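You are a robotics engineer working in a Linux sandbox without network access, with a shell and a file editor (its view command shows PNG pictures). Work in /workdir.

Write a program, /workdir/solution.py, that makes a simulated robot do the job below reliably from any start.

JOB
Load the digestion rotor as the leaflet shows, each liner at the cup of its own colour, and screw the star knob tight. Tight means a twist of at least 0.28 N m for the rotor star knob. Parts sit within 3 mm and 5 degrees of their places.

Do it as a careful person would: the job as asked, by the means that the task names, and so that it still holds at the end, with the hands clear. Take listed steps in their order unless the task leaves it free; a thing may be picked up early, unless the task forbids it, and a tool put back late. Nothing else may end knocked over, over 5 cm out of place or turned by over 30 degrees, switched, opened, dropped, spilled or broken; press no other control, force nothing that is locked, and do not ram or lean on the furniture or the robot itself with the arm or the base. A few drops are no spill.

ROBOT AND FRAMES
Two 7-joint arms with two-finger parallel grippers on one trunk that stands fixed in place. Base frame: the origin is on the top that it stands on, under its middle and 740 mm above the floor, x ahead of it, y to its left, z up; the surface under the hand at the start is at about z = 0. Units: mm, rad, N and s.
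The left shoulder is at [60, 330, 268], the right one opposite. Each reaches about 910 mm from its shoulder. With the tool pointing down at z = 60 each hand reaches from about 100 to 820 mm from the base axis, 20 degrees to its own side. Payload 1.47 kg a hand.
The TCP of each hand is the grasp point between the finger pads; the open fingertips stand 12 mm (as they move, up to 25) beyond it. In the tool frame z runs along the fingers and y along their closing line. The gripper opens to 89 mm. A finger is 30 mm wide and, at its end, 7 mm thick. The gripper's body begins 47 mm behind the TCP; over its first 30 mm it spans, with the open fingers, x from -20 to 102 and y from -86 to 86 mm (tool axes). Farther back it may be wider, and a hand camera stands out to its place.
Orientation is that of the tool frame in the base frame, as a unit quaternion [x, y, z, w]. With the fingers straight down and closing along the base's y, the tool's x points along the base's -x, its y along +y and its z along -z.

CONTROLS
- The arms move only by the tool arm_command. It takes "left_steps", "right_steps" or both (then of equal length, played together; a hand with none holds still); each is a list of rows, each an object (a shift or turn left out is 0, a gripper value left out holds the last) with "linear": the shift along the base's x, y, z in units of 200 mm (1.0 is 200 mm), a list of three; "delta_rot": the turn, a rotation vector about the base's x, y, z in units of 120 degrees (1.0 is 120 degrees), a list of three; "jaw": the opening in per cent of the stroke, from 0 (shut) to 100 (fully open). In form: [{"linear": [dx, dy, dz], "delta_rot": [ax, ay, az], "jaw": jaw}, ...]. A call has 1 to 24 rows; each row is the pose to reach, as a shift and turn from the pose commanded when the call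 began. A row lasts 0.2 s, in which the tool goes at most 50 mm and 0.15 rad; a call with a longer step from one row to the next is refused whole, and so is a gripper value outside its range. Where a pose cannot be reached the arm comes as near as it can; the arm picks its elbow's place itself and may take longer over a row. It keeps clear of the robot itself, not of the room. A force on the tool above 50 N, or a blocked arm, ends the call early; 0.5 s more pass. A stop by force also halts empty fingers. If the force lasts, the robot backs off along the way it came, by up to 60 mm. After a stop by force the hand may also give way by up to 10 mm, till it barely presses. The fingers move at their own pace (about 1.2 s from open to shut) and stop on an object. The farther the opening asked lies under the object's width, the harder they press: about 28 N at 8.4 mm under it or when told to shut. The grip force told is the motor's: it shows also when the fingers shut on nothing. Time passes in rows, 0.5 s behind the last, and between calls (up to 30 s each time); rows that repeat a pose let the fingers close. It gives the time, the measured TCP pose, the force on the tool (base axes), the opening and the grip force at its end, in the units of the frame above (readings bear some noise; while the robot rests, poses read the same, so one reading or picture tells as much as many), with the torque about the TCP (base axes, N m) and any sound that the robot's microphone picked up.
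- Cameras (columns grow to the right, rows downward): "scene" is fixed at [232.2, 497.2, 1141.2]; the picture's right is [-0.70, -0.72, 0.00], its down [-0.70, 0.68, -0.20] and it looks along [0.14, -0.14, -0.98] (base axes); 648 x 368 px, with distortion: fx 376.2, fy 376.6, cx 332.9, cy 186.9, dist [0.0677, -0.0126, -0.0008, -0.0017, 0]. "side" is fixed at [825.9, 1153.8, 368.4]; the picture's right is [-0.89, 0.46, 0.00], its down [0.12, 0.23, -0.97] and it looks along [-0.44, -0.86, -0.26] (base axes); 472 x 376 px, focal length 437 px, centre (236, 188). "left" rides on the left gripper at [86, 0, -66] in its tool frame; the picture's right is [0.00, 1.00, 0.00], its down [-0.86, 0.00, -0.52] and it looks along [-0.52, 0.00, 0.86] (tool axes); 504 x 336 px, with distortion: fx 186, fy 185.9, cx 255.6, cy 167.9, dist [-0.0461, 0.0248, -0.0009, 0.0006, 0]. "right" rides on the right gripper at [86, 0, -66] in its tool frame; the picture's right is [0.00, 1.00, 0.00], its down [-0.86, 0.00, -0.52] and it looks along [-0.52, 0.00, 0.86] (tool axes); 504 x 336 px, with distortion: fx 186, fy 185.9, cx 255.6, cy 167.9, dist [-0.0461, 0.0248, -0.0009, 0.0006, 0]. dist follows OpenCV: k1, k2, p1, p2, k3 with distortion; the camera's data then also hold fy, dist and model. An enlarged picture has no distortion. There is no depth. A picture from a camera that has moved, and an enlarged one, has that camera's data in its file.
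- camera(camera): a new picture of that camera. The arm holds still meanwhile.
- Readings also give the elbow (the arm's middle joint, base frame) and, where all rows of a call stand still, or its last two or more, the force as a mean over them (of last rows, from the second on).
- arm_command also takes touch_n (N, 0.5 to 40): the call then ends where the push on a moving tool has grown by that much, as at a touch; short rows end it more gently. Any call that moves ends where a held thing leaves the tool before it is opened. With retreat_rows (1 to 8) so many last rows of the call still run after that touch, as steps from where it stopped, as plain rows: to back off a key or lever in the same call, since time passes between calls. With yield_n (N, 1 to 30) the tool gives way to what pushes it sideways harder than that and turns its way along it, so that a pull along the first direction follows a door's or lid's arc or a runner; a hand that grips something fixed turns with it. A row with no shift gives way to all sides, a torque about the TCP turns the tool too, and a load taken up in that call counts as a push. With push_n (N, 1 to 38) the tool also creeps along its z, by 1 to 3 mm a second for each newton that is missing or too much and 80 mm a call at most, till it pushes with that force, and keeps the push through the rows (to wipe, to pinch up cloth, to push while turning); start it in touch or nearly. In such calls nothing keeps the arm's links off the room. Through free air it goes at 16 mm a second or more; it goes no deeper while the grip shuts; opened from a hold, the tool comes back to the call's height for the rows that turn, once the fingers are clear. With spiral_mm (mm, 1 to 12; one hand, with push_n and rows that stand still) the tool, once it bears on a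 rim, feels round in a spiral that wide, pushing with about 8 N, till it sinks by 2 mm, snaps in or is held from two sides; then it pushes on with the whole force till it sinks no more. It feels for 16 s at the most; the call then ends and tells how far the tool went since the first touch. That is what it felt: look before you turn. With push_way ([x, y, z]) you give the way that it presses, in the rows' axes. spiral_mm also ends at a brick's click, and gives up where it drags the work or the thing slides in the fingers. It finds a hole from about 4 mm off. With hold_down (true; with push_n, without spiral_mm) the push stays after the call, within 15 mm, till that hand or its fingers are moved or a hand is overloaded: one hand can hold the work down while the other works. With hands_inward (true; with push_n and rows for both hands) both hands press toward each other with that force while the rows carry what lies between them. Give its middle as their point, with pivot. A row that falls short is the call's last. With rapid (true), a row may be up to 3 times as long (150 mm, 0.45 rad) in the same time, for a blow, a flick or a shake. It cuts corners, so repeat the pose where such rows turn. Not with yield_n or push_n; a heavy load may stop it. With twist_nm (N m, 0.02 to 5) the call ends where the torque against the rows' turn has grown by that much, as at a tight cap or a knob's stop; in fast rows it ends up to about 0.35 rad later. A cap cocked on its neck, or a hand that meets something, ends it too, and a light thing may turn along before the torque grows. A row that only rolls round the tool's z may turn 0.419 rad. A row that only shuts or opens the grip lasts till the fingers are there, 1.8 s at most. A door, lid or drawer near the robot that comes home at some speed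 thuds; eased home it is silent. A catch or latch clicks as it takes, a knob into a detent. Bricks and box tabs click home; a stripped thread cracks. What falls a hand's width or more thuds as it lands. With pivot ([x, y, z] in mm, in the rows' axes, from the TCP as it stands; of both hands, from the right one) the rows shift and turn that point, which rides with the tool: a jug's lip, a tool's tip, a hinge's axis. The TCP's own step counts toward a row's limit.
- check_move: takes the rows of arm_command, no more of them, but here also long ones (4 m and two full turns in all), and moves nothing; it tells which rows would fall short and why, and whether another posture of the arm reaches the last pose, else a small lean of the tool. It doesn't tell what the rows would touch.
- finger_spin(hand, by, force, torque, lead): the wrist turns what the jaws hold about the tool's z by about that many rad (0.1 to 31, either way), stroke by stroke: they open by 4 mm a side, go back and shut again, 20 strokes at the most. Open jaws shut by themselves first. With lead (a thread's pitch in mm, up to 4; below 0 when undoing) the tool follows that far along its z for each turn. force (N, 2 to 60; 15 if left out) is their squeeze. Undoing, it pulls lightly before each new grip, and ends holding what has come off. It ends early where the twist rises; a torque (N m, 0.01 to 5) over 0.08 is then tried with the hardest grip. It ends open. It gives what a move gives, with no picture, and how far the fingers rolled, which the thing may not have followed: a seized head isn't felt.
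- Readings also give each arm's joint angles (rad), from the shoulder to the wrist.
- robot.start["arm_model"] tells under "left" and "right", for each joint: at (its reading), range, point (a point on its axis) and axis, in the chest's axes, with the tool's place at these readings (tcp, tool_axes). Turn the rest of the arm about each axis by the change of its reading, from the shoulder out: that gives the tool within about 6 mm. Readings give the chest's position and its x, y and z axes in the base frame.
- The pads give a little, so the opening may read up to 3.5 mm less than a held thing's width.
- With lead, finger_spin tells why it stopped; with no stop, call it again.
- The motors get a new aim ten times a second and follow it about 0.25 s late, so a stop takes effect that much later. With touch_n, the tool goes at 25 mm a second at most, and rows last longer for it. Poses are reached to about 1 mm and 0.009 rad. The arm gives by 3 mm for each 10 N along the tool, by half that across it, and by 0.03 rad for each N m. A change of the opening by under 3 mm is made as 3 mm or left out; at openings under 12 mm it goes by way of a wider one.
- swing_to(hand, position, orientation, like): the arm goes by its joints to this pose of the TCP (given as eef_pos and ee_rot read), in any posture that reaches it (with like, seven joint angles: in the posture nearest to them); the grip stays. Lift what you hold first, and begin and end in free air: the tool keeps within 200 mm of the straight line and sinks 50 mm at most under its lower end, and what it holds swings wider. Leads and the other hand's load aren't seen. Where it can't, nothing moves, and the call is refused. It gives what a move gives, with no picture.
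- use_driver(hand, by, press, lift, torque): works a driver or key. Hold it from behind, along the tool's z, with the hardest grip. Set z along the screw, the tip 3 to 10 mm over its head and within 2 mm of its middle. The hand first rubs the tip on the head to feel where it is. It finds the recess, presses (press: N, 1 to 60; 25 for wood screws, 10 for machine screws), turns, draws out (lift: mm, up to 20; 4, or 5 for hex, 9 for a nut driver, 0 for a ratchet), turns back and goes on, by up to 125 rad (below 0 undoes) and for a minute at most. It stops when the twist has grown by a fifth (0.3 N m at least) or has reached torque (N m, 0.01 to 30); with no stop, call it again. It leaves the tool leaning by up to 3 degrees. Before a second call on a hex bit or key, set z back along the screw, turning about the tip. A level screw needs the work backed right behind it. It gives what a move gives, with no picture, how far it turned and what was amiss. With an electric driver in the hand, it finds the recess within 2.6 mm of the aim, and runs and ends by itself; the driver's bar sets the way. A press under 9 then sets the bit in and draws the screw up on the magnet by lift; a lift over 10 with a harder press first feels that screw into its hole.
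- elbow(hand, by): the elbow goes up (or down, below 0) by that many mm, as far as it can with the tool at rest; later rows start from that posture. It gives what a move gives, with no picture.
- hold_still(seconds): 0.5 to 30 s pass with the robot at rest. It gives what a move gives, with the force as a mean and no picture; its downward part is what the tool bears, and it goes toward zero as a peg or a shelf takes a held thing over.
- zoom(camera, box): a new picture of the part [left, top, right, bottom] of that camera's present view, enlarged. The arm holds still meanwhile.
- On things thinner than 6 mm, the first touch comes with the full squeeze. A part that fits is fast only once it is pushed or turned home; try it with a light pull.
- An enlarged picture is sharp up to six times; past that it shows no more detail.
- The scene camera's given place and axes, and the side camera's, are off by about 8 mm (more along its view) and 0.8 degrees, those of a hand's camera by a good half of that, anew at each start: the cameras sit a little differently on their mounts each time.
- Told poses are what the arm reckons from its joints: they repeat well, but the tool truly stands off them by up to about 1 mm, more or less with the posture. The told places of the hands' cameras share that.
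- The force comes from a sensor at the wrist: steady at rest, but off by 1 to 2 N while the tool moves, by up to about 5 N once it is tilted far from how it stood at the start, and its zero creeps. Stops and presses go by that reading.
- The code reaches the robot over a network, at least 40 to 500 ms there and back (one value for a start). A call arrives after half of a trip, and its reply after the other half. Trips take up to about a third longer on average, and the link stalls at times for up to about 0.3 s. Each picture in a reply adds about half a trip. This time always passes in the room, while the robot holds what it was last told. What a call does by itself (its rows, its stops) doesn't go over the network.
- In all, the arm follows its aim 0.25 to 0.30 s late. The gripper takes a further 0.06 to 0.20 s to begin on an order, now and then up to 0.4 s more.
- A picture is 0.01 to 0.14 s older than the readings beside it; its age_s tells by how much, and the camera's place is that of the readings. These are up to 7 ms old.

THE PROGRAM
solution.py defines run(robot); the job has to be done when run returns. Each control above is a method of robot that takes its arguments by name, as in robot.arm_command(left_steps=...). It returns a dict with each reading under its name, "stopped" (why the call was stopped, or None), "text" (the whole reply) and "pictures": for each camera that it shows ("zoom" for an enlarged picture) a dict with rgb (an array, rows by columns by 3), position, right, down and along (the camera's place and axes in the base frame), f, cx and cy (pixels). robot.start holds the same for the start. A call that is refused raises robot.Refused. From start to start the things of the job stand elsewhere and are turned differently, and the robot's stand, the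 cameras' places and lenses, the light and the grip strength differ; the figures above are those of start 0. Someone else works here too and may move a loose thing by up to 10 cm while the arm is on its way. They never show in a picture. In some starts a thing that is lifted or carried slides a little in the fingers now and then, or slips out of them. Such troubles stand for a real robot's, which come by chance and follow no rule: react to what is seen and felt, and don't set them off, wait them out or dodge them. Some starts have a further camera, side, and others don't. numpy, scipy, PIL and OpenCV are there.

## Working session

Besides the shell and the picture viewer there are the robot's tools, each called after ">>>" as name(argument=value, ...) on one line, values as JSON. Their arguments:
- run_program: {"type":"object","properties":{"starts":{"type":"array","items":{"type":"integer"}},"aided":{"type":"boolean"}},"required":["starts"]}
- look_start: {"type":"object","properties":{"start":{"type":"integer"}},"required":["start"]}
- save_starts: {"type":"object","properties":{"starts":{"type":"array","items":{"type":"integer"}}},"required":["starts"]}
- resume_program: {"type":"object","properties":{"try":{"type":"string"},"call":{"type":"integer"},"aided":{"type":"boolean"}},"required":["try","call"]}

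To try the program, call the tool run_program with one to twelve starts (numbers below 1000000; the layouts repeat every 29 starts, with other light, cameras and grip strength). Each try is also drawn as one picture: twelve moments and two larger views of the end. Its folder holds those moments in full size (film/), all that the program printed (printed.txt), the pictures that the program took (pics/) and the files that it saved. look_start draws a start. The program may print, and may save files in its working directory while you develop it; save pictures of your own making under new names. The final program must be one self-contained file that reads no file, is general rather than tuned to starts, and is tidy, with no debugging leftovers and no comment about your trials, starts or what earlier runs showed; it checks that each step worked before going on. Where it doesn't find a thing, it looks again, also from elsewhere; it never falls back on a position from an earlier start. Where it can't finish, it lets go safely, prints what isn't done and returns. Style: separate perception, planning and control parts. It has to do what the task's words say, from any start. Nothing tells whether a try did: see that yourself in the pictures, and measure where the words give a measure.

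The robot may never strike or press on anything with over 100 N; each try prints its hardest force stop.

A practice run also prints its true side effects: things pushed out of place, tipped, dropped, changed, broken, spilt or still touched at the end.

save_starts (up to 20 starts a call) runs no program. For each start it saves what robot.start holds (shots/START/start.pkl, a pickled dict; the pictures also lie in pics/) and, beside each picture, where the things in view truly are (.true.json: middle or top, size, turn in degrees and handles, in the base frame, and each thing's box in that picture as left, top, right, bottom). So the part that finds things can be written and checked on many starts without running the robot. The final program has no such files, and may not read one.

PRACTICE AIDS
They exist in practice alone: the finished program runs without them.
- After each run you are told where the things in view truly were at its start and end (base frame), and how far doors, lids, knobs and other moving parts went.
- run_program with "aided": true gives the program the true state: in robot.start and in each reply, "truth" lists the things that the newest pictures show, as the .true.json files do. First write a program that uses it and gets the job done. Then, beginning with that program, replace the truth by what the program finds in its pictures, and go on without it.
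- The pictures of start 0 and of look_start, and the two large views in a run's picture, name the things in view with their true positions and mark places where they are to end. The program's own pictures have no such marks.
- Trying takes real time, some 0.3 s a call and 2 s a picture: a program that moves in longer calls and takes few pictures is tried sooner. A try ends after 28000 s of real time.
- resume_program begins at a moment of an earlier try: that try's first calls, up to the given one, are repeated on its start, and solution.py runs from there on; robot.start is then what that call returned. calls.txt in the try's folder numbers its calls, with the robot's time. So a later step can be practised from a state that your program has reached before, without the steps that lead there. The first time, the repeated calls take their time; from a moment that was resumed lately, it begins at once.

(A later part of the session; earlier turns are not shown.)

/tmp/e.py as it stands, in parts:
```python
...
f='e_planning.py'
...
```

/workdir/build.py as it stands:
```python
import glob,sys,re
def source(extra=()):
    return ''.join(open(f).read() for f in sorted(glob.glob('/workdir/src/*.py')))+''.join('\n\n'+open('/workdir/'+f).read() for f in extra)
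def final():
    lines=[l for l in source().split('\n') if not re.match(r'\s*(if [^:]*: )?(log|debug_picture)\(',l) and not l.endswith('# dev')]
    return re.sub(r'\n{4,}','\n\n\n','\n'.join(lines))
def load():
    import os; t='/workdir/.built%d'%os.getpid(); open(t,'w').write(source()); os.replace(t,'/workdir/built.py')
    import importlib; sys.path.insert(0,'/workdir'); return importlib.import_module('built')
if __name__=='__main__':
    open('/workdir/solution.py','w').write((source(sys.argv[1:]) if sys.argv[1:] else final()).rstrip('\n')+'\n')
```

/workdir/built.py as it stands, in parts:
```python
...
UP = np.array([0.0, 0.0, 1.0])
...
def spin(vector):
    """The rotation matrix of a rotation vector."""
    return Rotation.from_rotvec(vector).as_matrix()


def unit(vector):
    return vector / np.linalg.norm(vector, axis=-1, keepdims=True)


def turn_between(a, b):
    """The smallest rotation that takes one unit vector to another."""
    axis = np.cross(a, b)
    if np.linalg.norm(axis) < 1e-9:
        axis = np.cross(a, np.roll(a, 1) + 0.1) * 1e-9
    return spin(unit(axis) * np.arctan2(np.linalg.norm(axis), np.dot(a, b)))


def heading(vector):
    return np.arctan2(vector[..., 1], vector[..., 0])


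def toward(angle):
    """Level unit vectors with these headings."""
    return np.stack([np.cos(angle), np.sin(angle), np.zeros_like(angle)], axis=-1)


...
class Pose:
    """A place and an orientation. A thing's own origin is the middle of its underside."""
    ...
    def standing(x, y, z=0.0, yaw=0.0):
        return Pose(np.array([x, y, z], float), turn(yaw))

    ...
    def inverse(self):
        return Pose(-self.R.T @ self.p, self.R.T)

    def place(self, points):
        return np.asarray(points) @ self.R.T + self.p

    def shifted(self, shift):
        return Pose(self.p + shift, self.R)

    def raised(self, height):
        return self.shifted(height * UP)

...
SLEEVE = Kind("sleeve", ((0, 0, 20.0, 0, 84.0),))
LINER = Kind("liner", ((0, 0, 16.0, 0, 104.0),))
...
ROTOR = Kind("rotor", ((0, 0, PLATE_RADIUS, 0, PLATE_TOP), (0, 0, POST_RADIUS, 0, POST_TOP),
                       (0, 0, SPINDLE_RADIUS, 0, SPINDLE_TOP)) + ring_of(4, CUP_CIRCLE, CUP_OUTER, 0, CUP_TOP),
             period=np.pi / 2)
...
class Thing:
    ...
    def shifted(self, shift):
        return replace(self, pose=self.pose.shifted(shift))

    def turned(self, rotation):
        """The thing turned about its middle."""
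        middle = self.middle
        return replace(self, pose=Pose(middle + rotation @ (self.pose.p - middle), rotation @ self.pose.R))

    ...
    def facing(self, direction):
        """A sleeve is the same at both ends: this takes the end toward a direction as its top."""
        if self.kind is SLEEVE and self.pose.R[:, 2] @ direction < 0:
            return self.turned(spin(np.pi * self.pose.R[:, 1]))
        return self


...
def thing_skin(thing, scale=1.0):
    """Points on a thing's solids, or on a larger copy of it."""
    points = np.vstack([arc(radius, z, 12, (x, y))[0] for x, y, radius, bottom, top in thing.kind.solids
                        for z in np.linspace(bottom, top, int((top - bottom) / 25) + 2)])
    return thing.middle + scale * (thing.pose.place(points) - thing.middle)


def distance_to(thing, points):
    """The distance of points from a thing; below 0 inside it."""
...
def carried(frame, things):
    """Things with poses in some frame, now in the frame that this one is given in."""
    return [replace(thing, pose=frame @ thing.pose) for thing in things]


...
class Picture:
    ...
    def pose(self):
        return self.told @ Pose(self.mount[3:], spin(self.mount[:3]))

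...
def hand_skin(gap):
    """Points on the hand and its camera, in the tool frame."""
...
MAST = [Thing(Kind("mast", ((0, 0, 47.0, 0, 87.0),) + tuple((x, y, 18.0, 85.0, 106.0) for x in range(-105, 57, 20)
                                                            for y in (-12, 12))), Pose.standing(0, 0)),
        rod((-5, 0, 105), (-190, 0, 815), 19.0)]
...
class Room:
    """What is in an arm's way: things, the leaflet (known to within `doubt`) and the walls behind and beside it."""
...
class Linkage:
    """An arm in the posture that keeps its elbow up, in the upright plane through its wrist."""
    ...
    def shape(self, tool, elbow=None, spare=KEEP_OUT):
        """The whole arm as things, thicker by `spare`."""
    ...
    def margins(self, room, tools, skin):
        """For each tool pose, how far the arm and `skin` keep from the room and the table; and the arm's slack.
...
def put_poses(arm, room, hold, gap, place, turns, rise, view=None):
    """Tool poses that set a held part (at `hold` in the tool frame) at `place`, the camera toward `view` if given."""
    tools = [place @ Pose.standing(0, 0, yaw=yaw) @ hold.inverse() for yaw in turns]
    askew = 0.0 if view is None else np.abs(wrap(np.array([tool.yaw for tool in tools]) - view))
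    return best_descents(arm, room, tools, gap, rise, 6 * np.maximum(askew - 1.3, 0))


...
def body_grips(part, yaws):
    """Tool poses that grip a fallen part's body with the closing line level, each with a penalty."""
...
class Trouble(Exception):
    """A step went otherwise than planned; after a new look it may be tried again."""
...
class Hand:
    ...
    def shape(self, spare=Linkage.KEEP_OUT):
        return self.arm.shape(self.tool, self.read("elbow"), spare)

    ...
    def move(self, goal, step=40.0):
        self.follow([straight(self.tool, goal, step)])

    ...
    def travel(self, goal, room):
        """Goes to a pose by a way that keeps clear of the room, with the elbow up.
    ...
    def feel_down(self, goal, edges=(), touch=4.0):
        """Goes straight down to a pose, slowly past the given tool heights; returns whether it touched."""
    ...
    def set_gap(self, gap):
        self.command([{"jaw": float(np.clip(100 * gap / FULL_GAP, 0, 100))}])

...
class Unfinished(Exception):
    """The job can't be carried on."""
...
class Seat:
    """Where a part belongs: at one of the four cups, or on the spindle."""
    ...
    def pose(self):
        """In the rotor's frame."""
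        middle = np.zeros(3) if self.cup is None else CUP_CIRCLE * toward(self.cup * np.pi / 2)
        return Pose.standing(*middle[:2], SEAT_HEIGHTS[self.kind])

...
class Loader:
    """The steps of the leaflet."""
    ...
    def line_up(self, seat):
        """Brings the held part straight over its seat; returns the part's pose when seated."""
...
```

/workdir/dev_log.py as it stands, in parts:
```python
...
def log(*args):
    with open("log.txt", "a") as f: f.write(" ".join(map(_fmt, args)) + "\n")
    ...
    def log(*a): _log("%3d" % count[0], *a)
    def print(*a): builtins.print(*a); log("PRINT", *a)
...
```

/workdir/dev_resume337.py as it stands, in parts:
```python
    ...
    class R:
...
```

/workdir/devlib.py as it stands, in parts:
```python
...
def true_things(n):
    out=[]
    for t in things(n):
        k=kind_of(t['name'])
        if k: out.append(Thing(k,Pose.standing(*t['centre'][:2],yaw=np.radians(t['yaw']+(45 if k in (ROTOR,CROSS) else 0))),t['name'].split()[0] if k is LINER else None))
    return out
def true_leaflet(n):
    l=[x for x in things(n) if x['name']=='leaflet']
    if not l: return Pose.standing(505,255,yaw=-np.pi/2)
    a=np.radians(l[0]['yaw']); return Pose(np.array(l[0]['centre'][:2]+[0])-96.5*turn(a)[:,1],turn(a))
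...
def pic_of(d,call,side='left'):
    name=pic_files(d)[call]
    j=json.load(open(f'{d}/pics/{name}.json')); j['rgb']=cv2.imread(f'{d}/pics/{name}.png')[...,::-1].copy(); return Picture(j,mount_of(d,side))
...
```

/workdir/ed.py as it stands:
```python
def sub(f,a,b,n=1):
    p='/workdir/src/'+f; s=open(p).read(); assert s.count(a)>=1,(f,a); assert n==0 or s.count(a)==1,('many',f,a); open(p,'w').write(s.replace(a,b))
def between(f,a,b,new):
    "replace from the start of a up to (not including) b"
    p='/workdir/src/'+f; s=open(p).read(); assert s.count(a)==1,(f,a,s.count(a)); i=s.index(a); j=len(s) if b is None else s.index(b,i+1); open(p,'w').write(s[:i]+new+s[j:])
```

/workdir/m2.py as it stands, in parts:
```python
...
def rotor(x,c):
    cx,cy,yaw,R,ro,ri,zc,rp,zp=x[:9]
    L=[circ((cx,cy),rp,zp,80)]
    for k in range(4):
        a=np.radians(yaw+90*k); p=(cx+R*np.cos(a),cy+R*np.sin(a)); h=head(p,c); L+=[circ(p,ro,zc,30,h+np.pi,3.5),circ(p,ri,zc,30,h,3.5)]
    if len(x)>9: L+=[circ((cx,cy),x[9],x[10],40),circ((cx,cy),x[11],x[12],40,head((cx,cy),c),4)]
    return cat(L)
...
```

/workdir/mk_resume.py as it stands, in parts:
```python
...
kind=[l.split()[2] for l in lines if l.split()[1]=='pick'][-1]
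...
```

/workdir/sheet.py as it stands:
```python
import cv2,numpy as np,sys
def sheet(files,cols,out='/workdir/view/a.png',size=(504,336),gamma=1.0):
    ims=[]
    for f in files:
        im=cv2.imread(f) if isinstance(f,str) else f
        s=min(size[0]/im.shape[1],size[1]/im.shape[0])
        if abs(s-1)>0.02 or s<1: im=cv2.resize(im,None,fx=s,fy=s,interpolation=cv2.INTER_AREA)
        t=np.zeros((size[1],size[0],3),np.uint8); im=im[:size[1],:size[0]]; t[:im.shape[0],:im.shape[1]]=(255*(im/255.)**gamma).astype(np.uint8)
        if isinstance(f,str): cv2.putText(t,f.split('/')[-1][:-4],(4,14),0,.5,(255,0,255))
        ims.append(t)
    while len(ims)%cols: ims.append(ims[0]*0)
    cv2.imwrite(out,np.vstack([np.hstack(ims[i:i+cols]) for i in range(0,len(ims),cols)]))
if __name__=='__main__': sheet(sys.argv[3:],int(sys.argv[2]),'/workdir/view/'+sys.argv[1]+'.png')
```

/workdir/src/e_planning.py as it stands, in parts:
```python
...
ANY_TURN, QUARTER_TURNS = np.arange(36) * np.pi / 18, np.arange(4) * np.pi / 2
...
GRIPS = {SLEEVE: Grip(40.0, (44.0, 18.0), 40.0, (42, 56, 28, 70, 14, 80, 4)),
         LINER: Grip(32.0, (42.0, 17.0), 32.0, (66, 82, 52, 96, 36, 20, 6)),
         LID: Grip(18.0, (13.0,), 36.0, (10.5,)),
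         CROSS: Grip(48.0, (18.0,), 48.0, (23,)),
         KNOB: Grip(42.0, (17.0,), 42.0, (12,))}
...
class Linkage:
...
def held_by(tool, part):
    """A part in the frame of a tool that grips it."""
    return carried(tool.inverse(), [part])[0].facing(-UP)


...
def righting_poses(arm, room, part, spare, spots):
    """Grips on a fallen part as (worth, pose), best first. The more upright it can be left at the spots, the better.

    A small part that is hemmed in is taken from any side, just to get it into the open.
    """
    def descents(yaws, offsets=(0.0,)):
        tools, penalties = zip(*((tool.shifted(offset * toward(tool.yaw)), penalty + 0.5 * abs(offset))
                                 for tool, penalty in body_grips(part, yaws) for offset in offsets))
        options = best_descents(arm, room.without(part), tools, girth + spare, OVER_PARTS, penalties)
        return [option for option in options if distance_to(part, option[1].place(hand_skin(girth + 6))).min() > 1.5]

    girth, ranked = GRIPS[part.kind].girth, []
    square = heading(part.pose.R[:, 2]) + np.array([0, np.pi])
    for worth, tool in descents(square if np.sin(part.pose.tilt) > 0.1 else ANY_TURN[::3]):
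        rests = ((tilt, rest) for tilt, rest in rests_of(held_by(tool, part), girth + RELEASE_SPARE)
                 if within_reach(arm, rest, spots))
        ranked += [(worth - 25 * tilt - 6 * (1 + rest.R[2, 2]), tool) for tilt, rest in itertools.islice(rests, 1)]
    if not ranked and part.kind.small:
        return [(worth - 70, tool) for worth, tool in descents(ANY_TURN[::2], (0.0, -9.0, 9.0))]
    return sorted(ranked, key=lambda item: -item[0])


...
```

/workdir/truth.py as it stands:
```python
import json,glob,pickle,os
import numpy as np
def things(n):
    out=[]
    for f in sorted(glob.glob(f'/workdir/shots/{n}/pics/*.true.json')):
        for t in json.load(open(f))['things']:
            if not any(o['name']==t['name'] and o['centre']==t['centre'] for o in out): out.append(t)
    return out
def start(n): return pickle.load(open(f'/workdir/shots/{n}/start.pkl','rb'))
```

>>> resume_program(try="070_start337", call=128)

```text
start 337: the program ran to its end; ended at 217 s after 17 calls; force stops 0; side effects: none; picture: runs/072_start337/film.png
truly, at the start (base frame, mm): digestion rotor middle [382.0, 139.0, 84.0], turned -37.0 degrees; pressure sleeve middle [224.0, 283.0, 42.0], turned 58.0 degrees; red banded liner middle [272.0, -83.0, 52.0], turned -160.0 degrees; liner lid middle [356.0, 366.0, 14.0], turned -7.0 degrees; pressure sleeve middle [562.0, 229.0, 42.0], turned 75.0 degrees; yellow banded liner middle [235.0, 200.0, 52.0], turned 23.0 degrees; liner lid middle [473.0, 259.0, 14.0], turned -88.0 degrees; pressure sleeve middle [487.0, 626.0, 42.0], turned -175.0 degrees; green banded liner middle [269.0, -8.0, 52.0], turned 144.0 degrees; liner lid middle [153.0, 221.0, 14.0], turned -77.0 degrees; pressure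 sleeve middle [614.0, 368.0, 42.0], turned 51.0 degrees; blue banded liner middle [166.0, 66.0, 52.0], turned -108.0 degrees; liner lid middle [206.0, -136.0, 14.0], turned -53.0 degrees; rotor clamping cross middle [477.0, 425.0, 15.0], turned 162.0 degrees; rotor star knob middle [108.0, 131.0, 11.0], turned -105.0 degrees; leaflet middle [544.0, -25.0, 133.0], turned -136.0 degrees
truly, at the end (base frame, mm): digestion rotor middle [382.0, 139.0, 84.0], turned -37.0 degrees; pressure sleeve middle [438.0, 147.0, 56.0], turned 76.0 degrees; red banded liner middle [272.0, -83.0, 52.0], turned -160.0 degrees; liner lid middle [356.0, 366.0, 14.0], turned -7.0 degrees; pressure sleeve middle [390.0, 83.0, 56.0], turned 42.0 degrees; yellow banded liner middle [235.0, 200.0, 52.0], turned 23.0 degrees; liner lid middle [473.0, 259.0, 14.0], turned -88.0 degrees; pressure sleeve middle [327.0, 131.0, 56.0], turned -17.0 degrees; green banded liner middle [269.0, -8.0, 52.0], turned 144.0 degrees; liner lid middle [153.0, 221.0, 14.0], turned -77.0 degrees; pressure sleeve middle [375.0, 194.0, 56.0], turned 149.0 degrees; blue banded liner middle [166.0, 66.0, 52.0], turned -108.0 degrees; liner lid middle [206.0, -136.0, 14.0], turned -53.0 degrees; rotor clamping cross middle [477.0, 425.0, 15.0], turned 162.0 degrees; rotor star knob middle [108.0, 131.0, 11.0], turned -105.0 degrees
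Stopped because test over. Not done: liner at the red cup, liner at the blue cup, liner at the yellow cup, liner at the green cup, lid at the red cup, lid at the blue cup, lid at the yellow cup, lid at the green cup, cross, knob, tightening the knob.
real 13 s, cpu 1 s, calls 17
```

```bash
cd /workdir && cut -c1-170 runs/072_start337/log.txt; ls runs/072_start337
```

```text
  0 parts [[liner red [272.00 -83.00]] [lid None [356.00 366.00]] [liner yellow [235.00 200.00]] [lid None [473.00 259.00]] [liner green [269.00 -8.00]] [lid None [153.00
  1 TEXT every row is in reach
  3     [call 3 arm_command] stopped in row 2 (left hand): the force on the tool changed by as much as was asked; the commanded pose now lies on the row's line, as far al
  3 TEXT stopped in row 2 (left hand): the force on the tool changed by as much as was asked; the commanded pose now lies on the row's line, as far along as the tool got
  4     [call 4 arm_command] stopped in row 2 (left hand): the force on the tool changed by as much as was asked; the commanded pose now lies on the row's line, as far al
  5     [call 5 arm_command] stopped in row 3 (left hand): the force on the tool changed by as much as was asked; the commanded pose now lies on the row's line, as far al
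  6     [call 6 arm_command] stopped in row 3 (left hand): the force on the tool changed by as much as was asked; the commanded pose now lies on the row's line, as far al
  7 held 0.86 shift [ -0.74   0.86 -31.66] turn [0.44 0.44 0.  ] gap 38.70
  7    pic 1
  7   down True short -1.02 [ 0.01 -0.42 30.65] [0.2 0.1 0.6] 38.70
 10 measure sleeve 0.97 shift [ 1.83 -0.5   0.12] top [1.64 0.17 0.13] tilt 0.04
 10    pic 2
 10   coloured True
 10   seated sleeve at the green cup [-0.06 -0.61  0.12] 0.04
 10 PRINT Stopped because test over. Not done: liner at the red cup, liner at the blue cup, liner at the yellow cup, liner at the green cup, lid at the red cup, lid at th
 13 swung left [-0.18 -0.07  0.02  1.76 -0.    1.58 -0.02] [-0.7   1.59  0.42]
 14 swung left [-0.79 -0.05  0.02  1.64 -0.    1.66 -0.01] [ 0.82 -0.68 -0.16]
 15 swung left [-1.06 -0.03 -0.31  1.5  -0.02  1.73  0.  ] [ 0.39  0.22 -0.34]
 16 swung left [-1.36  0.03 -0.66  1.33  0.01  1.82 -0.01] [-0.19  0.15  0.18]
 17 swung left [-2.13  0.11 -0.56  1.12  0.07  1.93 -0.05] [ 0.21 -0.2  -0.2 ]
 17 arrived left [-2.13  0.11 -0.56  1.12  0.07  1.93 -0.05] 
calls.txt
d001_held.jpg
d002_measure.jpg
film
film.png
h001.pkl
joints.txt
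log.txt
pics
printed.txt
solution.py
```

```bash
cd /workdir && cat > t_337b.py <<'E'
from devlib import *
d='runs/070_start337'; n=337
T=true_things(n); R=[t for t in T if t.kind is ROTOR][0]; L=true_leaflet(n)
S=start(n); chest=Pose(np.array(S["chest position"]),np.array(S["chest axes"]).T)
arms={s:Linkage(S['arm_model'][s],chest) for s in ('left','right')}
loaded=[Thing(SLEEVE,R.pose@Seat(SLEEVE,i).pose) for i in (1,2,3)]
loose=[t for t in T if t.kind not in (ROTOR,SLEEVE)]
others=[R]+loaded+loose
part=Thing(SLEEVE,Pose.standing(429,164.6,64.7-42)).turned(spin(np.radians(36.3)*toward(np.radians(110+90))))
room=Room(others+MAST,L,6.)
print(ROTOR.solids)
print(part.middle,part.top,part.pose.p,(R.pose@Seat(SLEEVE,0).pose).p, [round(distance_to(o,thing_skin(part)).min(),1) for o in others[:4]])
arm=arms['left']
for off in (0,10,-10,20,-20,30,-30,40,-40):
    square=heading(part.pose.R[:,2])+np.array([0,np.pi])+np.radians(off)
    for spare in (14,7):
        rows=[]
        for tool,pen in body_grips(part,square):
            hs=np.linspace(0,122,5)
            m,s=arm.margins(room,[tool.raised(h) for h in hs],hand_skin(40+spare))
            own=min(distance_to(part,tool.raised(h).place(hand_skin(40+max(spare,6)))).min() for h in (0,10,20,30))
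            if s.min()>0: rows.append((round(min(m.min(),own),1),round(m.min(),1),round(own,1),round(np.degrees(tool.yaw)),round(np.degrees(np.arcsin(tool.R[2,0]))),tool.p.round().tolist()))
        rows.sort(key=lambda r:-r[0]); print(off,spare,*rows[:2])
E
python3 t_337b.py 2>&1 | sed 's/np.float64//g'
```

```text
((0, 0, 90.3, 0, 12.0), (0, 0, 14.0, 0, 121.5), (0, 0, 5.0, 0, 167.2), ((56.15), (0.0), 26.6, 0, 35.9), ((3.438195888606194e-15), (56.15), 26.6, 0, 35.9), ((-56.15), (6.876391777212388e-15), 26.6, 0, 35.9), ((-1.0314587665818581e-14), (-56.15), 26.6, 0, 35.9))
[429.  164.6  64.7] [420.5  187.97  98.55] [437.5  141.23  30.85] [437.6  146.81  14.  ] [(-15.7), (8.0), (68.0), (36.0)]
0 14 ((-1.4), (-1.4), (7.0), 110, -30, [422.0, 184.0, 108.0]) ((-1.4), (-1.4), (7.0), 110, -30, [420.0, 190.0, 116.0])
0 7 ((-0.5), (-0.5), (3.5), 110, -15, [426.0, 174.0, 95.0]) ((-0.5), (-0.5), (3.5), -70, 15, [426.0, 174.0, 95.0])
10 14 ((1.1), (1.1), (6.2), 120, -15, [422.0, 182.0, 107.0]) ((1.1), (1.1), (6.2), -60, 15, [422.0, 182.0, 107.0])
10 7 ((1.3), (1.3), (1.9), -60, 0, [426.0, 172.0, 92.0]) ((1.1), (1.1), (2.8), 120, -15, [422.0, 182.0, 107.0])
-10 14 ((-2.4), (-2.4), (7.0), 100, -45, [420.0, 192.0, 116.0]) ((-2.4), (-2.4), (7.0), -80, 45, [420.0, 192.0, 116.0])
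-10 7 ((-1.3), (-1.3), (2.5), -80, -30, [422.0, 182.0, 116.0]) ((-2.4), (-2.4), (0.8), 100, -15, [426.0, 174.0, 95.0])
20 14 ((4.6), (4.6), (4.6), -50, -45, [425.0, 181.0, 110.0]) ((4.5), (4.5), (5.2), -50, -45, [425.0, 181.0, 116.0])
20 7 ((2.7), (2.7), (2.7), -50, 15, [420.0, 187.0, 115.0]) ((1.9), (5.2), (1.9), -50, -45, [427.0, 175.0, 108.0])
-20 14 ((-2.9), (-2.9), (5.2), -90, -45, [421.0, 180.0, 116.0]) ((-3.1), (-3.1), (4.8), -90, -30, [421.0, 181.0, 116.0])
-20 7 ((-2.2), (-2.2), (1.2), -90, -30, [421.0, 181.0, 116.0]) ((-2.5), (-2.5), (1.2), -90, -30, [423.0, 176.0, 108.0])
30 14 ((4.0), (6.1), (4.0), -40, -45, [426.0, 182.0, 116.0]) ((3.4), (4.9), (3.4), -40, -30, [425.0, 183.0, 116.0])
30 7 ((0.7), (0.9), (0.7), -40, 15, [422.0, 181.0, 107.0]) ((0.7), (6.7), (0.7), -40, -45, [428.0, 176.0, 108.0])
-30 14 ((-2.6), (-1.8), (-2.6), 80, -15, [429.0, 166.0, 84.0]) ((-2.6), (-1.8), (-2.6), -100, 15, [429.0, 166.0, 84.0])
-30 7 ((-1.9), (-1.9), (-0.0), 80, 0, [421.0, 186.0, 111.0]) ((-1.9), (-1.9), (-0.0), -100, 0, [421.0, 186.0, 111.0])
40 14 ((2.6), (5.4), (2.6), -30, -45, [427.0, 183.0, 116.0]) ((2.2), (3.3), (2.2), -30, -15, [423.0, 185.0, 115.0])
40 7 ((-0.7), (4.8), (-0.7), -30, -45, [429.0, 177.0, 108.0]) ((-0.7), (8.9), (-0.7), -30, -45, [427.0, 183.0, 116.0])
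-40 14 ((-3.1), (-3.1), (4.5), 70, -30, [423.0, 190.0, 116.0]) ((-3.1), (-3.1), (4.5), -110, 30, [423.0, 190.0, 116.0])
-40 7 ((-2.0), (-2.0), (0.2), 70, -45, [423.0, 192.0, 116.0]) ((-2.4), (-2.4), (0.9), 70, -30, [423.0, 190.0, 116.0])
```

```bash
cd /workdir && grep -n "def facing" -B12 -A14 src/a_head.py; grep -n "def upright" -A14 src/a_head.py; grep -n "def long\|def small" -A4 src/a_head.py;  grep -n "def turn_between" -A8 src/a_head.py; grep -n "held_by" src/*.py
```

```text
202-    def shifted(self, shift):
203-        return replace(self, pose=self.pose.shifted(shift))
204-
205-    def turned(self, rotation):
206-        """The thing turned about its middle."""
207-        middle = self.middle
208-        return replace(self, pose=Pose(middle + rotation @ (self.pose.p - middle), rotation @ self.pose.R))
209-
210-    def tipped(self, tilt):
211-        """The thing tipped on or back about its middle, to this tilt."""
212-        return self.turned(spin((tilt - self.pose.tilt) * toward(heading(self.pose.R[:, 2]) + np.pi / 2)))
213-
214:    def facing(self, direction):
215-        """A sleeve is the same at both ends: this takes the end toward a direction as its top."""
216-        if self.kind is SLEEVE and self.pose.R[:, 2] @ direction < 0:
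217-            return self.turned(spin(np.pi * self.pose.R[:, 1]))
218-        return self
219-
220-
221-def best_scoring(things):
222-    return max(things, key=lambda thing: thing.score)
223-
224-
225-def arc(radius, z, count, centre=(0.0, 0.0), middle=0.0, span=2 * np.pi):
226-    """Points and tangents along a level arc."""
227-    angles = middle + ((np.arange(count) + 0.5) / count - 0.5) * span
228-    return radius * toward(angles) + [centre[0], centre[1], z], toward(angles + np.pi / 2)
183:    def upright(self):
184-        return self.pose.tilt < 0.06
185-
186-    @property
187-    def stands(self):
188-        """Whether it stands upright on the table."""
189-        return self.upright and abs(self.pose.p[2]) < 3.0
190-
191-    @property
192-    def toppled(self):
193-        return self.pose.tilt > 0.6
194-
195-    @property
196-    def ball(self):
197-        """The middle and radius of a ball round the thing."""
129:    def long(self):
130-        """Whether it is a tube, which topples more easily than it rights itself."""
131-        return self.height > 2 * self.radius
132-
133-    @property
134:    def small(self):
135-        """Whether it fits between the open fingers whichever way it lies."""
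136-        return max(self.height, 2 * self.radius) < 50
137-
138-    @property
50:def turn_between(a, b):
51-    """The smallest rotation that takes one unit vector to another."""
52-    axis = np.cross(a, b)
53-    if np.linalg.norm(axis) < 1e-9:
54-        axis = np.cross(a, np.roll(a, 1) + 0.1) * 1e-9
55-    return spin(unit(axis) * np.arctan2(np.linalg.norm(axis), np.dot(a, b)))
56-
57-
58-def heading(vector):
src/e_planning.py:254:def held_by(tool, part):
src/e_planning.py:315:        rests = ((tilt, rest) for tilt, rest in rests_of(held_by(tool, part), girth + RELEASE_SPARE)
src/i_job.py:472:                    puts = self.put_options(hand, seat, held_by(tool, part), grip.width, room)
src/i_job.py:602:        held = held_by(hand.tool, seen)
```

```bash
cd /workdir && python3 - <<'E'
from ed import *
sub('e_planning.py','''    """A part in the frame of a tool that grips it."""
    return carried(tool.inverse(), [part])[0].facing(-UP)
''','''    """A part in the frame of a tool that grips it. The pads square a tube up between them."""
    held = carried(tool.inverse(), [part])[0].facing(-UP)
    axis = held.pose.R[:, 2]
    return held.turned(turn_between(axis, unit(axis * [1, 0, 1]))) if part.kind.long else held
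''')
sub('e_planning.py','''    A small part that is hemmed in is taken from any side, just to get it into the open.
''','''    A tube that is hemmed in is taken a little askew, and a small part from any side, just to get it into the open.
''')
sub('e_planning.py','''    girth, ranked = GRIPS[part.kind].girth, []
    square = heading(part.pose.R[:, 2]) + np.array([0, np.pi])
    for worth, tool in descents(square if np.sin(part.pose.tilt) > 0.1 else ANY_TURN[::3]):
''','''    girth, slope, ranked = GRIPS[part.kind].girth, np.sin(part.pose.tilt), []
    square = heading(part.pose.R[:, 2]) + np.array([0, np.pi])
    grips = descents(square if slope > 0.1 else ANY_TURN[::3])
    if not grips and part.kind.long and slope > 0.1:
        askew = np.arcsin(min(0.22 / slope, 1.0)) * np.array([[-1.0], [-0.5], [0.5], [1.0]])
        grips = [(worth - 20, tool) for worth, tool in descents((square + askew).ravel())]
    for worth, tool in grips:
''')
E
python3 mk_resume.py runs/070_start337 139; cat >> t_337b.py <<'E'
import time
t=time.time(); spots=[np.array([x,y,0.]) for x,y in ((560,230),(610,360),(225,283),(487,620))]
o=righting_poses(arm,room,part,14.,spots); print(time.time()-t,[(round(w,1),round(np.degrees(t.yaw)),t.p.round()) for w,t in o[:5]])
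E
python3 t_337b.py | tail -2
```

```text
-40 7 (np.float64(-2.0), np.float64(-2.0), np.float64(0.2), 70, -45, [423.0, 192.0, 116.0]) (np.float64(-2.4), np.float64(-2.4), np.float64(0.9), 70, -30, [423.0, 190.0, 116.0])
2.5953164100646973 [(np.float64(-35.9), -48, array([420., 187., 115.]))]
```

>>> resume_program(try="070_start337", call=139)

```text
start 337: the program ran to its end; ended at 1009 s after 398 calls; force stops 0; side effects: none; picture: runs/073_start337/film.png
truly, at the start (base frame, mm): digestion rotor middle [382.0, 139.0, 84.0], turned -37.0 degrees; pressure sleeve middle [224.0, 283.0, 42.0], turned 58.0 degrees; red banded liner middle [272.0, -83.0, 52.0], turned -160.0 degrees; liner lid middle [356.0, 366.0, 14.0], turned -7.0 degrees; pressure sleeve middle [562.0, 229.0, 42.0], turned 75.0 degrees; yellow banded liner middle [235.0, 200.0, 52.0], turned 23.0 degrees; liner lid middle [473.0, 259.0, 14.0], turned -88.0 degrees; pressure sleeve middle [487.0, 626.0, 42.0], turned -175.0 degrees; green banded liner middle [269.0, -8.0, 52.0], turned 144.0 degrees; liner lid middle [153.0, 221.0, 14.0], turned -77.0 degrees; pressure sleeve middle [614.0, 368.0, 42.0], turned 51.0 degrees; blue banded liner middle [166.0, 66.0, 52.0], turned -108.0 degrees; liner lid middle [206.0, -136.0, 14.0], turned -53.0 degrees; rotor clamping cross middle [477.0, 425.0, 15.0], turned 162.0 degrees; rotor star knob middle [108.0, 131.0, 11.0], turned -105.0 degrees; leaflet middle [544.0, -25.0, 133.0], turned -136.0 degrees
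truly, at the end (base frame, mm): digestion rotor middle [382.0, 139.0, 84.0], turned -37.0 degrees; pressure sleeve middle [382.0, 141.0, 56.0], turned -42.0 degrees; red banded liner middle [272.0, -83.0, 52.0], turned -160.0 degrees; liner lid middle [356.0, 366.0, 14.0], turned -7.0 degrees; pressure sleeve middle [390.0, 83.0, 56.0], turned 42.0 degrees; yellow banded liner middle [235.0, 200.0, 52.0], turned 23.0 degrees; liner lid middle [473.0, 259.0, 14.0], turned -88.0 degrees; pressure sleeve middle [327.0, 131.0, 56.0], turned -17.0 degrees; green banded liner middle [269.0, -8.0, 52.0], turned 144.0 degrees; liner lid middle [153.0, 221.0, 14.0], turned -77.0 degrees; pressure sleeve middle [375.0, 194.0, 56.0], turned 149.0 degrees; blue banded liner middle [166.0, 66.0, 52.0], turned -108.0 degrees; liner lid middle [206.0, -136.0, 14.0], turned -53.0 degrees; rotor clamping cross middle [477.0, 425.0, 15.0], turned 162.0 degrees; rotor star knob middle [108.0, 131.0, 11.0], turned -105.0 degrees
Stopped because the part for the sleeve at the green cup is out of reach. Not done: sleeve at the green cup, liner at the red cup, liner at the blue cup, liner at the yellow cup, liner at the green cup, lid at the red cup, lid at the blue cup, lid at the yellow cup, lid at the green cup, cross, knob, tightening the knob.
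real 813 s, cpu 488 s, calls 398
```

```bash
cd /workdir && grep -v "pic \|swung\|arrived\|elbow\|fallen?" runs/073_start337/log.txt | cut -c1-170 | head -90
```

```text
  1 TEXT heard: thud
  3 sight rotor 0.85 [381.81 138.81   0.04] 0.14
  5 TEXT taken
  6 found lid [357.14 365.83  13.94] 0.00 0.90 None True True 
  7 found lid [472.95 257.72  13.93] 0.00 0.90 None True True 
  8 found liner [234.91 200.61  52.09] 0.00 0.89 yellow True True 
  9 found cross [478.8  423.8   14.38] 0.00 0.91 None True True 
 15 found sleeve [377.97  85.86 114.93] 24.69 0.55 None True True 0.93
 16 found sleeve [386.2  214.71  90.44] 52.59 0.35 None True True 0.97
 17 found sleeve [351.01 133.31 111.4 ] 51.14 0.52 None False True 0.97
 18 found sleeve [340.28 149.61 107.17] 49.14 0.43 None True True 0.96
 21 found liner [165.39  67.98  51.96] 0.00 0.88 blue True True 
 22 found liner [267.34  -7.7   52.03] 0.00 0.84 green True True 
 23 found lid [153.6  222.44  13.96] 0.00 0.94 None True True 
 24 found knob [124.48 127.84  10.49] 0.00 0.36 None True True 
 25 found knob [188.31  67.31  10.5 ] 0.00 0.00 None True True 
 29 found sleeve [360.26  99.82  67.91] 89.27 -0.00 None False True 0.90
 31 found sleeve [372.42 216.39  90.25] 54.15 0.26 None True True 0.98
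 32 found sleeve [307.6  150.46  57.56] 37.25 0.22 None True True 0.98
 33 found sleeve [387.12 109.09 118.26] 51.22 0.44 None False True 0.96
 34 found sleeve [384.5  121.95  72.44] 58.26 0.34 None True True 0.98
 36 TEXT left hand out of reach, approached as far as the arm can: row 1
 38 found liner [269.45 -81.82  51.98] 0.00 0.85 red True True 
 39 found knob [123.05 134.91  10.49] 0.00 0.37 None True True 
 45 found sleeve [295.71 126.24  69.05] 48.69 0.33 None True True 0.98
 46 found sleeve [383.66  89.51  46.39] 21.20 0.42 None True False 0.00
 47 found sleeve [355.23 205.05  86.31] 44.33 0.36 None True True 0.97
 48 found sleeve [371.16  70.41  87.78] 45.39 0.35 None True True 0.96
 52 found lid [ 203.32 -134.26   13.97] 0.00 0.84 None True True 
 53 found knob [132.48 141.84  10.51] 0.00 0.26 None True True 
 55 found sleeve [358.76 173.52  99.09] 73.27 0.22 None True True 0.96
 56 found sleeve [358.74 173.86  86.09] 75.70 0.14 None True True 0.98
 59 found sleeve [394.91  60.67  64.94] 37.62 0.37 None True True 0.98
 60 found sleeve [359.77 149.36 129.9 ] 34.93 0.52 None False True 0.95
 61 found sleeve [316.3  109.19  87.75] 47.87 0.36 None True True 0.94
 62 found sleeve [377.72 175.15 104.84] 30.03 0.40 None False True 0.97
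 65 found knob [128.92 141.15  10.47] 0.00 0.22 None True True 
 67 found sleeve [335.43  90.55  20.  ] 90.00 0.11 None True True 0.00
 68 found sleeve [361.06 173.88  90.8 ] 69.21 0.19 None True True 0.98
 69 found sleeve [360.83 174.41  82.99] 72.06 0.17 None True True 0.98
 71 found sleeve [393.26  56.32  66.73] 43.50 0.34 None True True 0.97
 72 found sleeve [321.43 108.71  80.54] 42.42 0.29 None False True 0.97
 73 found sleeve [360.25 177.41  99.72] 40.54 0.46 None True True 0.98
 74 found sleeve [361.34 150.47 134.91] 34.87 0.50 None False True 0.95
 77 found knob [124.88 134.71  10.48] 0.00 0.36 None True True 
 78 found knob [56.06 -1.86 10.51] 0.00 0.09 None True True 
 84 found sleeve [308.19 129.65  63.49] 31.21 0.44 None True False 0.99
 87 found sleeve [350.44 202.27  64.02] 38.54 0.33 None True True 0.97
 90 found knob [124.93 129.75  10.48] 0.00 0.36 None True True 
 91 found sleeve [340.99 118.9   56.01] 0.00 0.03 None True False 0.87
 92 found knob [65.81 -2.19 10.5 ] 0.00 0.00 None True True 
 94 found sleeve [366.86  95.05  80.75] 73.67 0.22 None True True 0.98
 95 found sleeve [370.7   95.08  95.72] 71.80 0.27 None True True 0.98
 96 found sleeve [348.99 112.76  47.33] 74.87 0.05 None True True 0.89
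 97 found sleeve [358.4 132.7  88.3] 84.91 0.04 None True True 0.92
 99 found sleeve [363.84 126.41 121.53] 36.56 0.43 None False True 0.93
100 found sleeve [307.47 147.55  94.79] 54.32 0.45 None False True 0.97
101 found sleeve [369.88  97.55  42.1 ] 50.65 0.31 None True True 0.84
105 found sleeve [351.61 167.15  48.92] 77.72 0.10 None False True 0.89
106 found sleeve [349.71 164.8   54.49] 73.12 0.14 None True True 0.89
107 found sleeve [341.34 110.42  93.13] 71.86 0.14 None False True 0.97
108 found sleeve [343.15 108.93  76.74] 80.32 0.07 None False True 0.99
109 found sleeve [327.46 104.29 103.83] 33.37 0.54 None True True 0.98
110 found sleeve [363.64  74.41 124.85] 23.17 0.45 None True True 0.91
112 found sleeve [345.84 107.55 120.58] 49.45 0.53 None False True 0.97
122 found knob [449.31 124.81  10.5 ] 0.00 0.00 None False True 
123 found knob [ 58.31 -20.19  10.5 ] 0.00 0.00 None True True 
127 found knob [135.15 123.87  10.51] 0.00 0.28 None True True 
128 found sleeve [344.03  83.07  55.99] 0.00 0.26 None True True 0.70
129 found sleeve [384.81 128.81  42.  ] 0.00 0.00 None True True 
133 found sleeve [357.74 108.69  66.18] 80.89 0.21 None True True 0.74
134 found sleeve [347.04 123.36  44.95] 86.32 0.13 None False True 0.65
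137 found knob [125.06 128.1   10.46] 0.00 0.34 None True True 
141 found sleeve [419.95 119.29  56.01] 0.00 0.17 None True True 0.68
142 found knob [194.31  88.81  10.5 ] 0.00 0.00 None True True 
143 found knob [ 233.38 -451.31   10.5 ] 0.00 0.19 None True True 
145 found sleeve [411.01 132.3   70.26] 84.38 0.29 None True True 0.73
147 found sleeve [417.84 182.4   98.56] 70.90 0.29 None True True 0.78
148 found sleeve [409.06 130.95  67.26] 88.27 0.27 None True True 0.72
151 found knob [463.65 158.96  24.51] 0.00 0.03 None False True 0.89
152 found sleeve [440.93 113.36  55.99] 0.00 0.19 None True True 0.80
153 found knob [-29.07 533.33  10.49] 0.00 0.29 None True True 
157 found knob [191.34  68.53  10.51] 0.00 0.13 None True True 
158 found knob [144.32 138.75  10.47] 0.00 0.28 None True True 
159 found knob [462.75 148.05  24.49] 0.00 0.01 None False True 0.89
160 found sleeve [435.09  92.6   56.01] 0.00 0.36 None True True 0.86
161 found sleeve [421.55 181.44  55.99] 0.00 0.30 None True True 0.84
162 found knob [297.31 -72.69  10.5 ] 0.00 0.00 None True True 
164 found sleeve [401.44 164.54  71.98] 89.76 0.27 None True True 0.85
165 found sleeve [389.25 164.74  63.05] 89.83 0.27 None True True 0.86
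```

View /workdir/runs/073_start337/film.png

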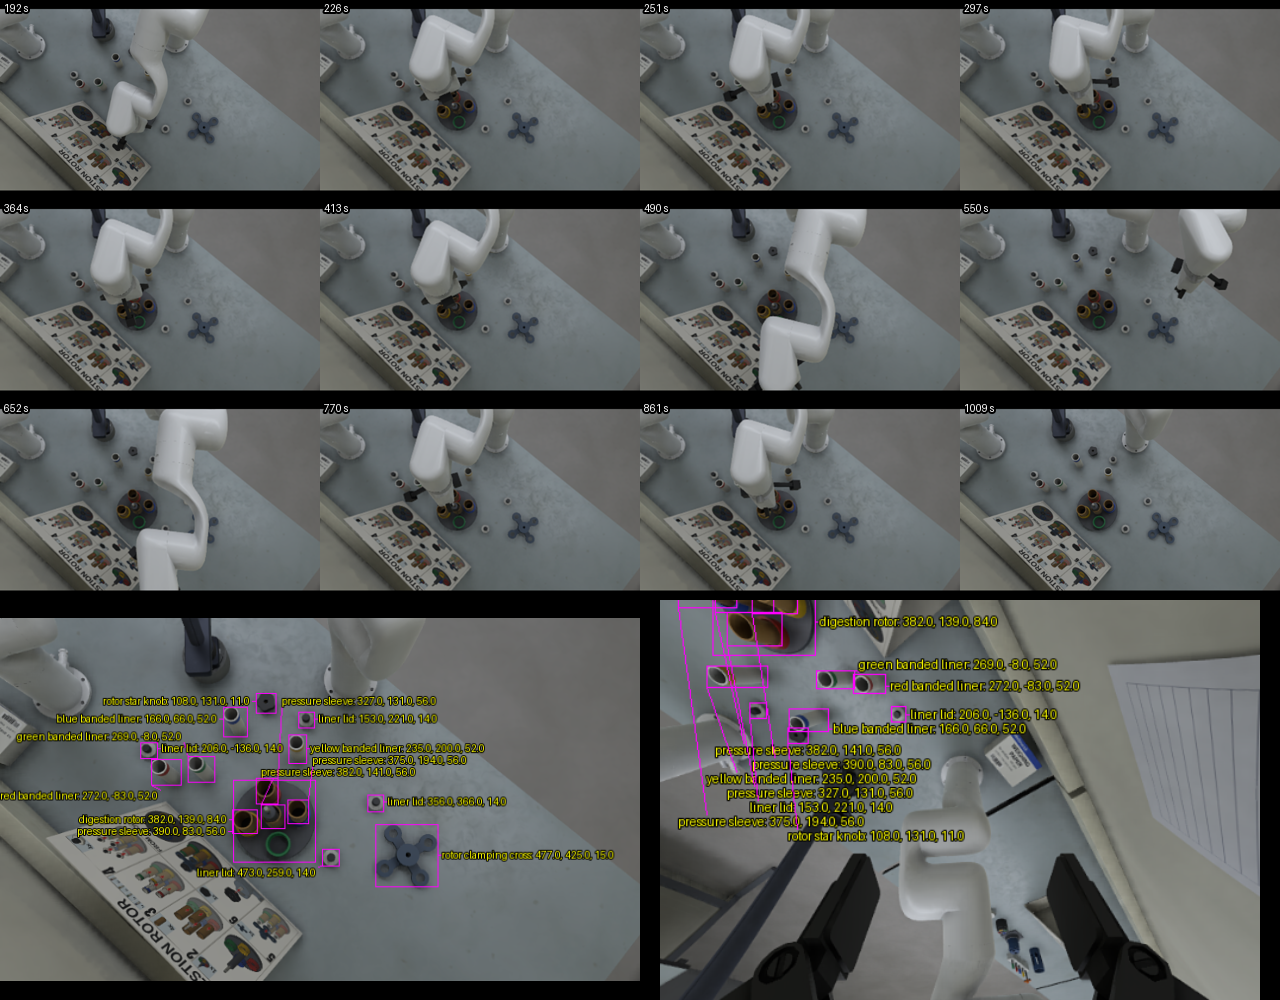

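```bash
cd /workdir && python3 - <<'E'
from devlib import *
import glob
d='runs/070_start337'
fs=sorted(glob.glob(d+'/pics/*.png'))
print([f.split('/')[-1] for f in fs if 120<=int(f.split('/')[-1][:3])<=143])
ims=[cv2.imread(f) for f in fs if int(f.split('/')[-1][:3]) in (126,135,138,139,141)]
ims=[cv2.resize(i,(int(i.shape[1]*400/i.shape[0]),400)) for i in ims]
W=max(i.shape[1] for i in ims)
ims=[cv2.copyMakeBorder(i,0,0,0,W-i.shape[1],0) for i in ims]
while len(ims)%2: ims.append(ims[0]*0)
cv2.imwrite('view/a.png',np.vstack([np.hstack(ims[i:i+2]) for i in range(0,len(ims),2)]))
E
```

```text
['124_zoom.png', '127_zoom.png', '134_zoom.png', '137_left.png', '142_zoom.png']Traceback (most recent call last):
  File "<stdin>", line 8, in <module>
ValueError: max() iterable argument is empty
```

View /workdir/view/a.png

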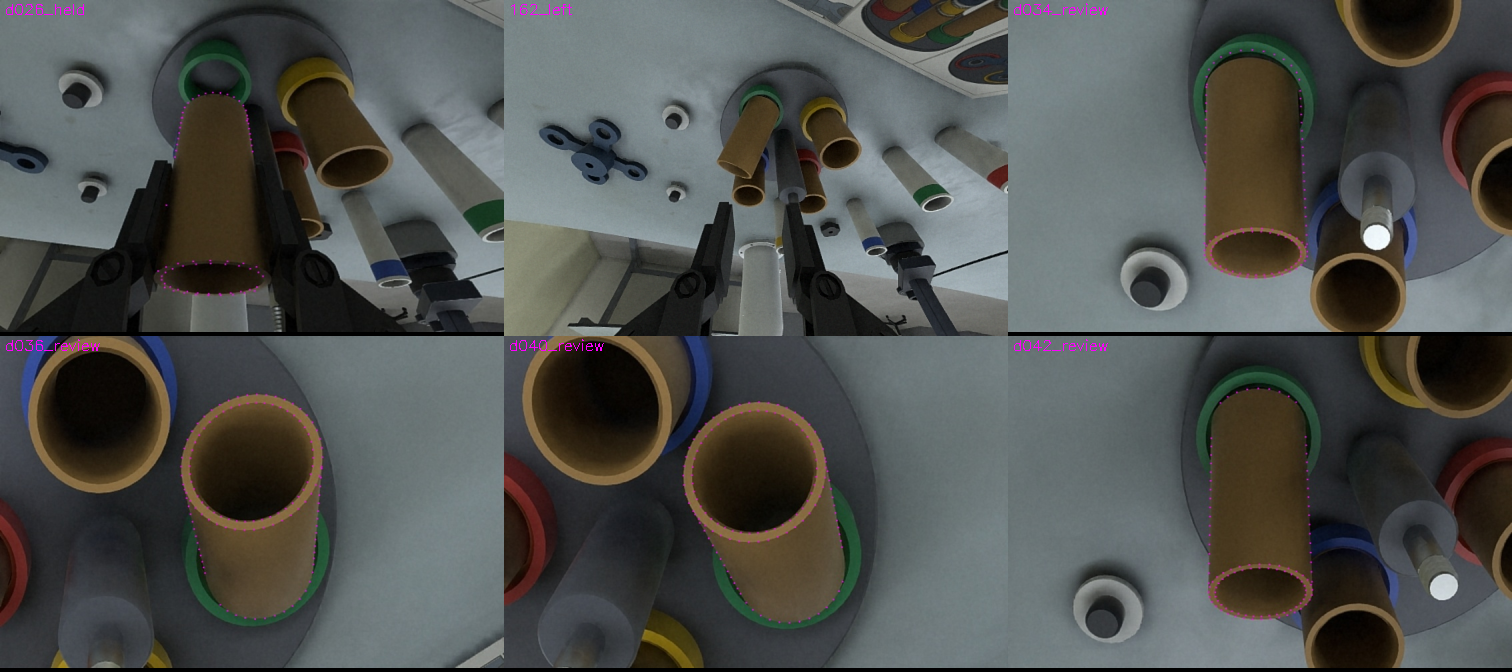

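```bash
cd /workdir && python3 - <<'E'
from devlib import *
d='runs/070_start337'
ims=[np.ascontiguousarray(pic_of(d,c).rgb[...,::-1]) for c in (135,138,139,141)]
ims=[cv2.resize(i,(630,420)) for i in ims]
cv2.imwrite('view/b.png',np.vstack([np.hstack(ims[i:i+2]) for i in range(0,len(ims),2)]))
E
sed -n 1,6p runs/073_start337/calls.txt; sed -n 138,145p runs/073_start337/calls.txt; sed -n 138,145p runs/070_start337/calls.txt
```

```text
1 3.7 s swing_to
2 5.2 s swing_to
3 7.0 s swing_to
4 8.8 s swing_to
5 10.6 s swing_to
6 13.9 s arm_command
138 211.3 s zoom
139 211.6 s zoom
140 213.0 s arm_command
141 214.3 s arm_command
142 214.4 s zoom
143 215.9 s arm_command
144 216.0 s camera
145 218.5 s zoom
138 208.4 s zoom
139 208.7 s zoom
140 210.1 s arm_command
141 210.2 s camera
142 210.7 s zoom
143 212.2 s arm_command
144 212.3 s camera
145 212.8 s zoom
```

View /workdir/view/b.png

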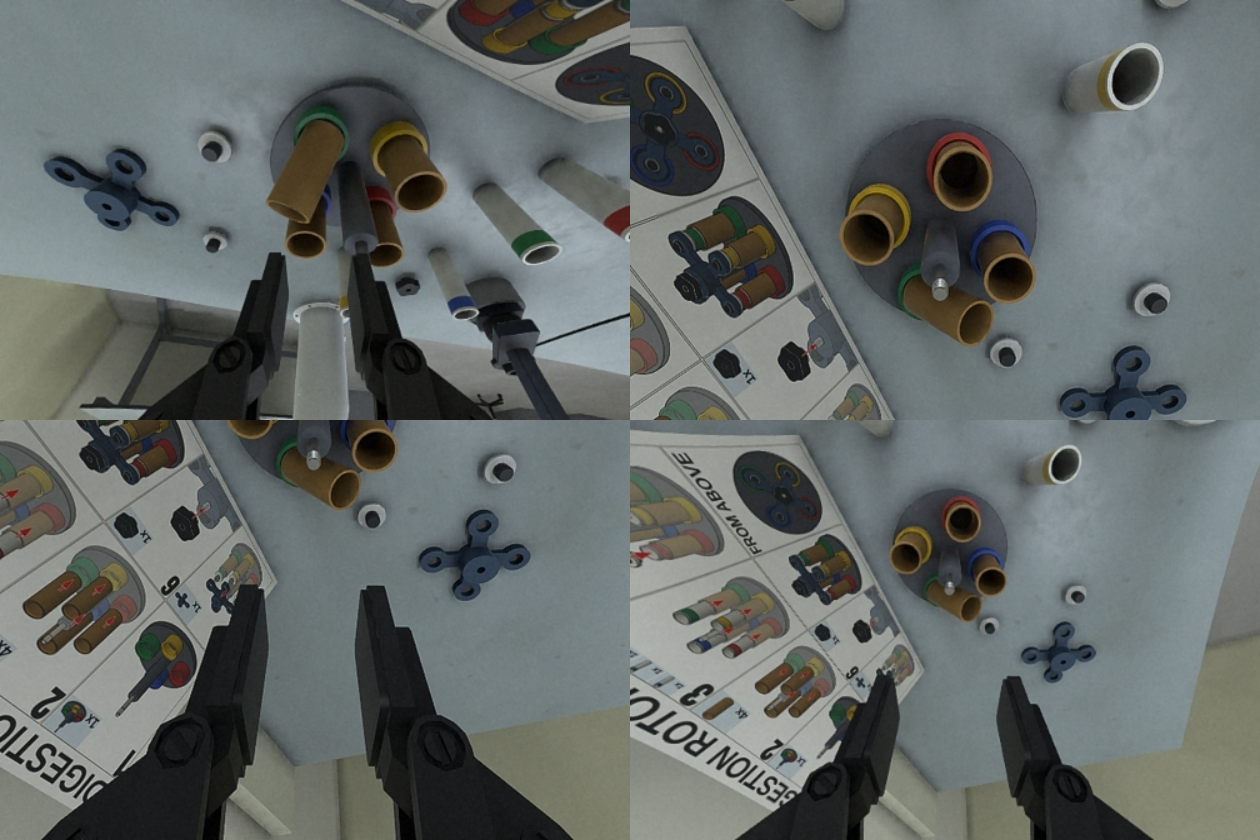

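```bash
cd /workdir && cat > dev_lean.py <<'E'
_insert = Loader.insert
def insert(self, seat):
    bench, hand = self.bench, self.hand
    if seat.kind is not SLEEVE or len(bench.loaded) < 2 or getattr(self, "leaned", 0) > len(bench.loaded) - 2:
        return _insert(self, seat)
    self.leaned = len(bench.loaded) - 1
    flat = self.line_up(seat)
    out = heading(flat.p - bench.rotor.pose.p)
    rng = np.random.default_rng(int(abs(hand.tool.p[0] * 10)))
    for way in rng.permutation([100, -100, 95, -95, 70, -70]):
        h = out + np.radians(way)
        part = Thing(SLEEVE, Pose.standing(*(flat.p + 19.8 * toward(h))[:2], 64.7 - 42 + 1.0)).turned(spin(np.radians(36) * toward(h + np.pi / 2)))
        options = put_poses(hand.arm, bench.room(), hand.held.pose, 44, part.pose, ANY_TURN, 120)
        if options: break
    else:
        log("LEAN none"); return _insert(self, seat)
    tool = options[0][1]
    log("LEAN", way, options[0][0], part.middle)
    hand.move(hand.tool.raised(110), 25.0)
    hand.travel(tool.raised(130), bench.room())
    hand.move(tool.raised(40), 20.0)
    hand.feel_down(tool.raised(-2), [tool.p[2] + k for k in (0, 5, 10, 15)], 3.0)
    log("LEAN down", hand.tool.p - tool.p)
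    bench.lost.append(Thing(SLEEVE, Pose.standing(*flat.p[:2])))
    hand.set_gap(45); hand.held = None
    hand.move(hand.tool.shifted(55 * part.pose.R[:, 2]), 10.0)
    hand.move(hand.tool.raised(90), 20.0)
    raise Trouble("left leaning")
Loader.insert = insert
_load = Loader.load
def load(self, seat):
    if seat.kind is LINER: raise Unfinished("test over")
    _load(self, seat)
Loader.load = load
E
python3 build.py dev_log.py dev_lean.py
```

```text
(no output)
```

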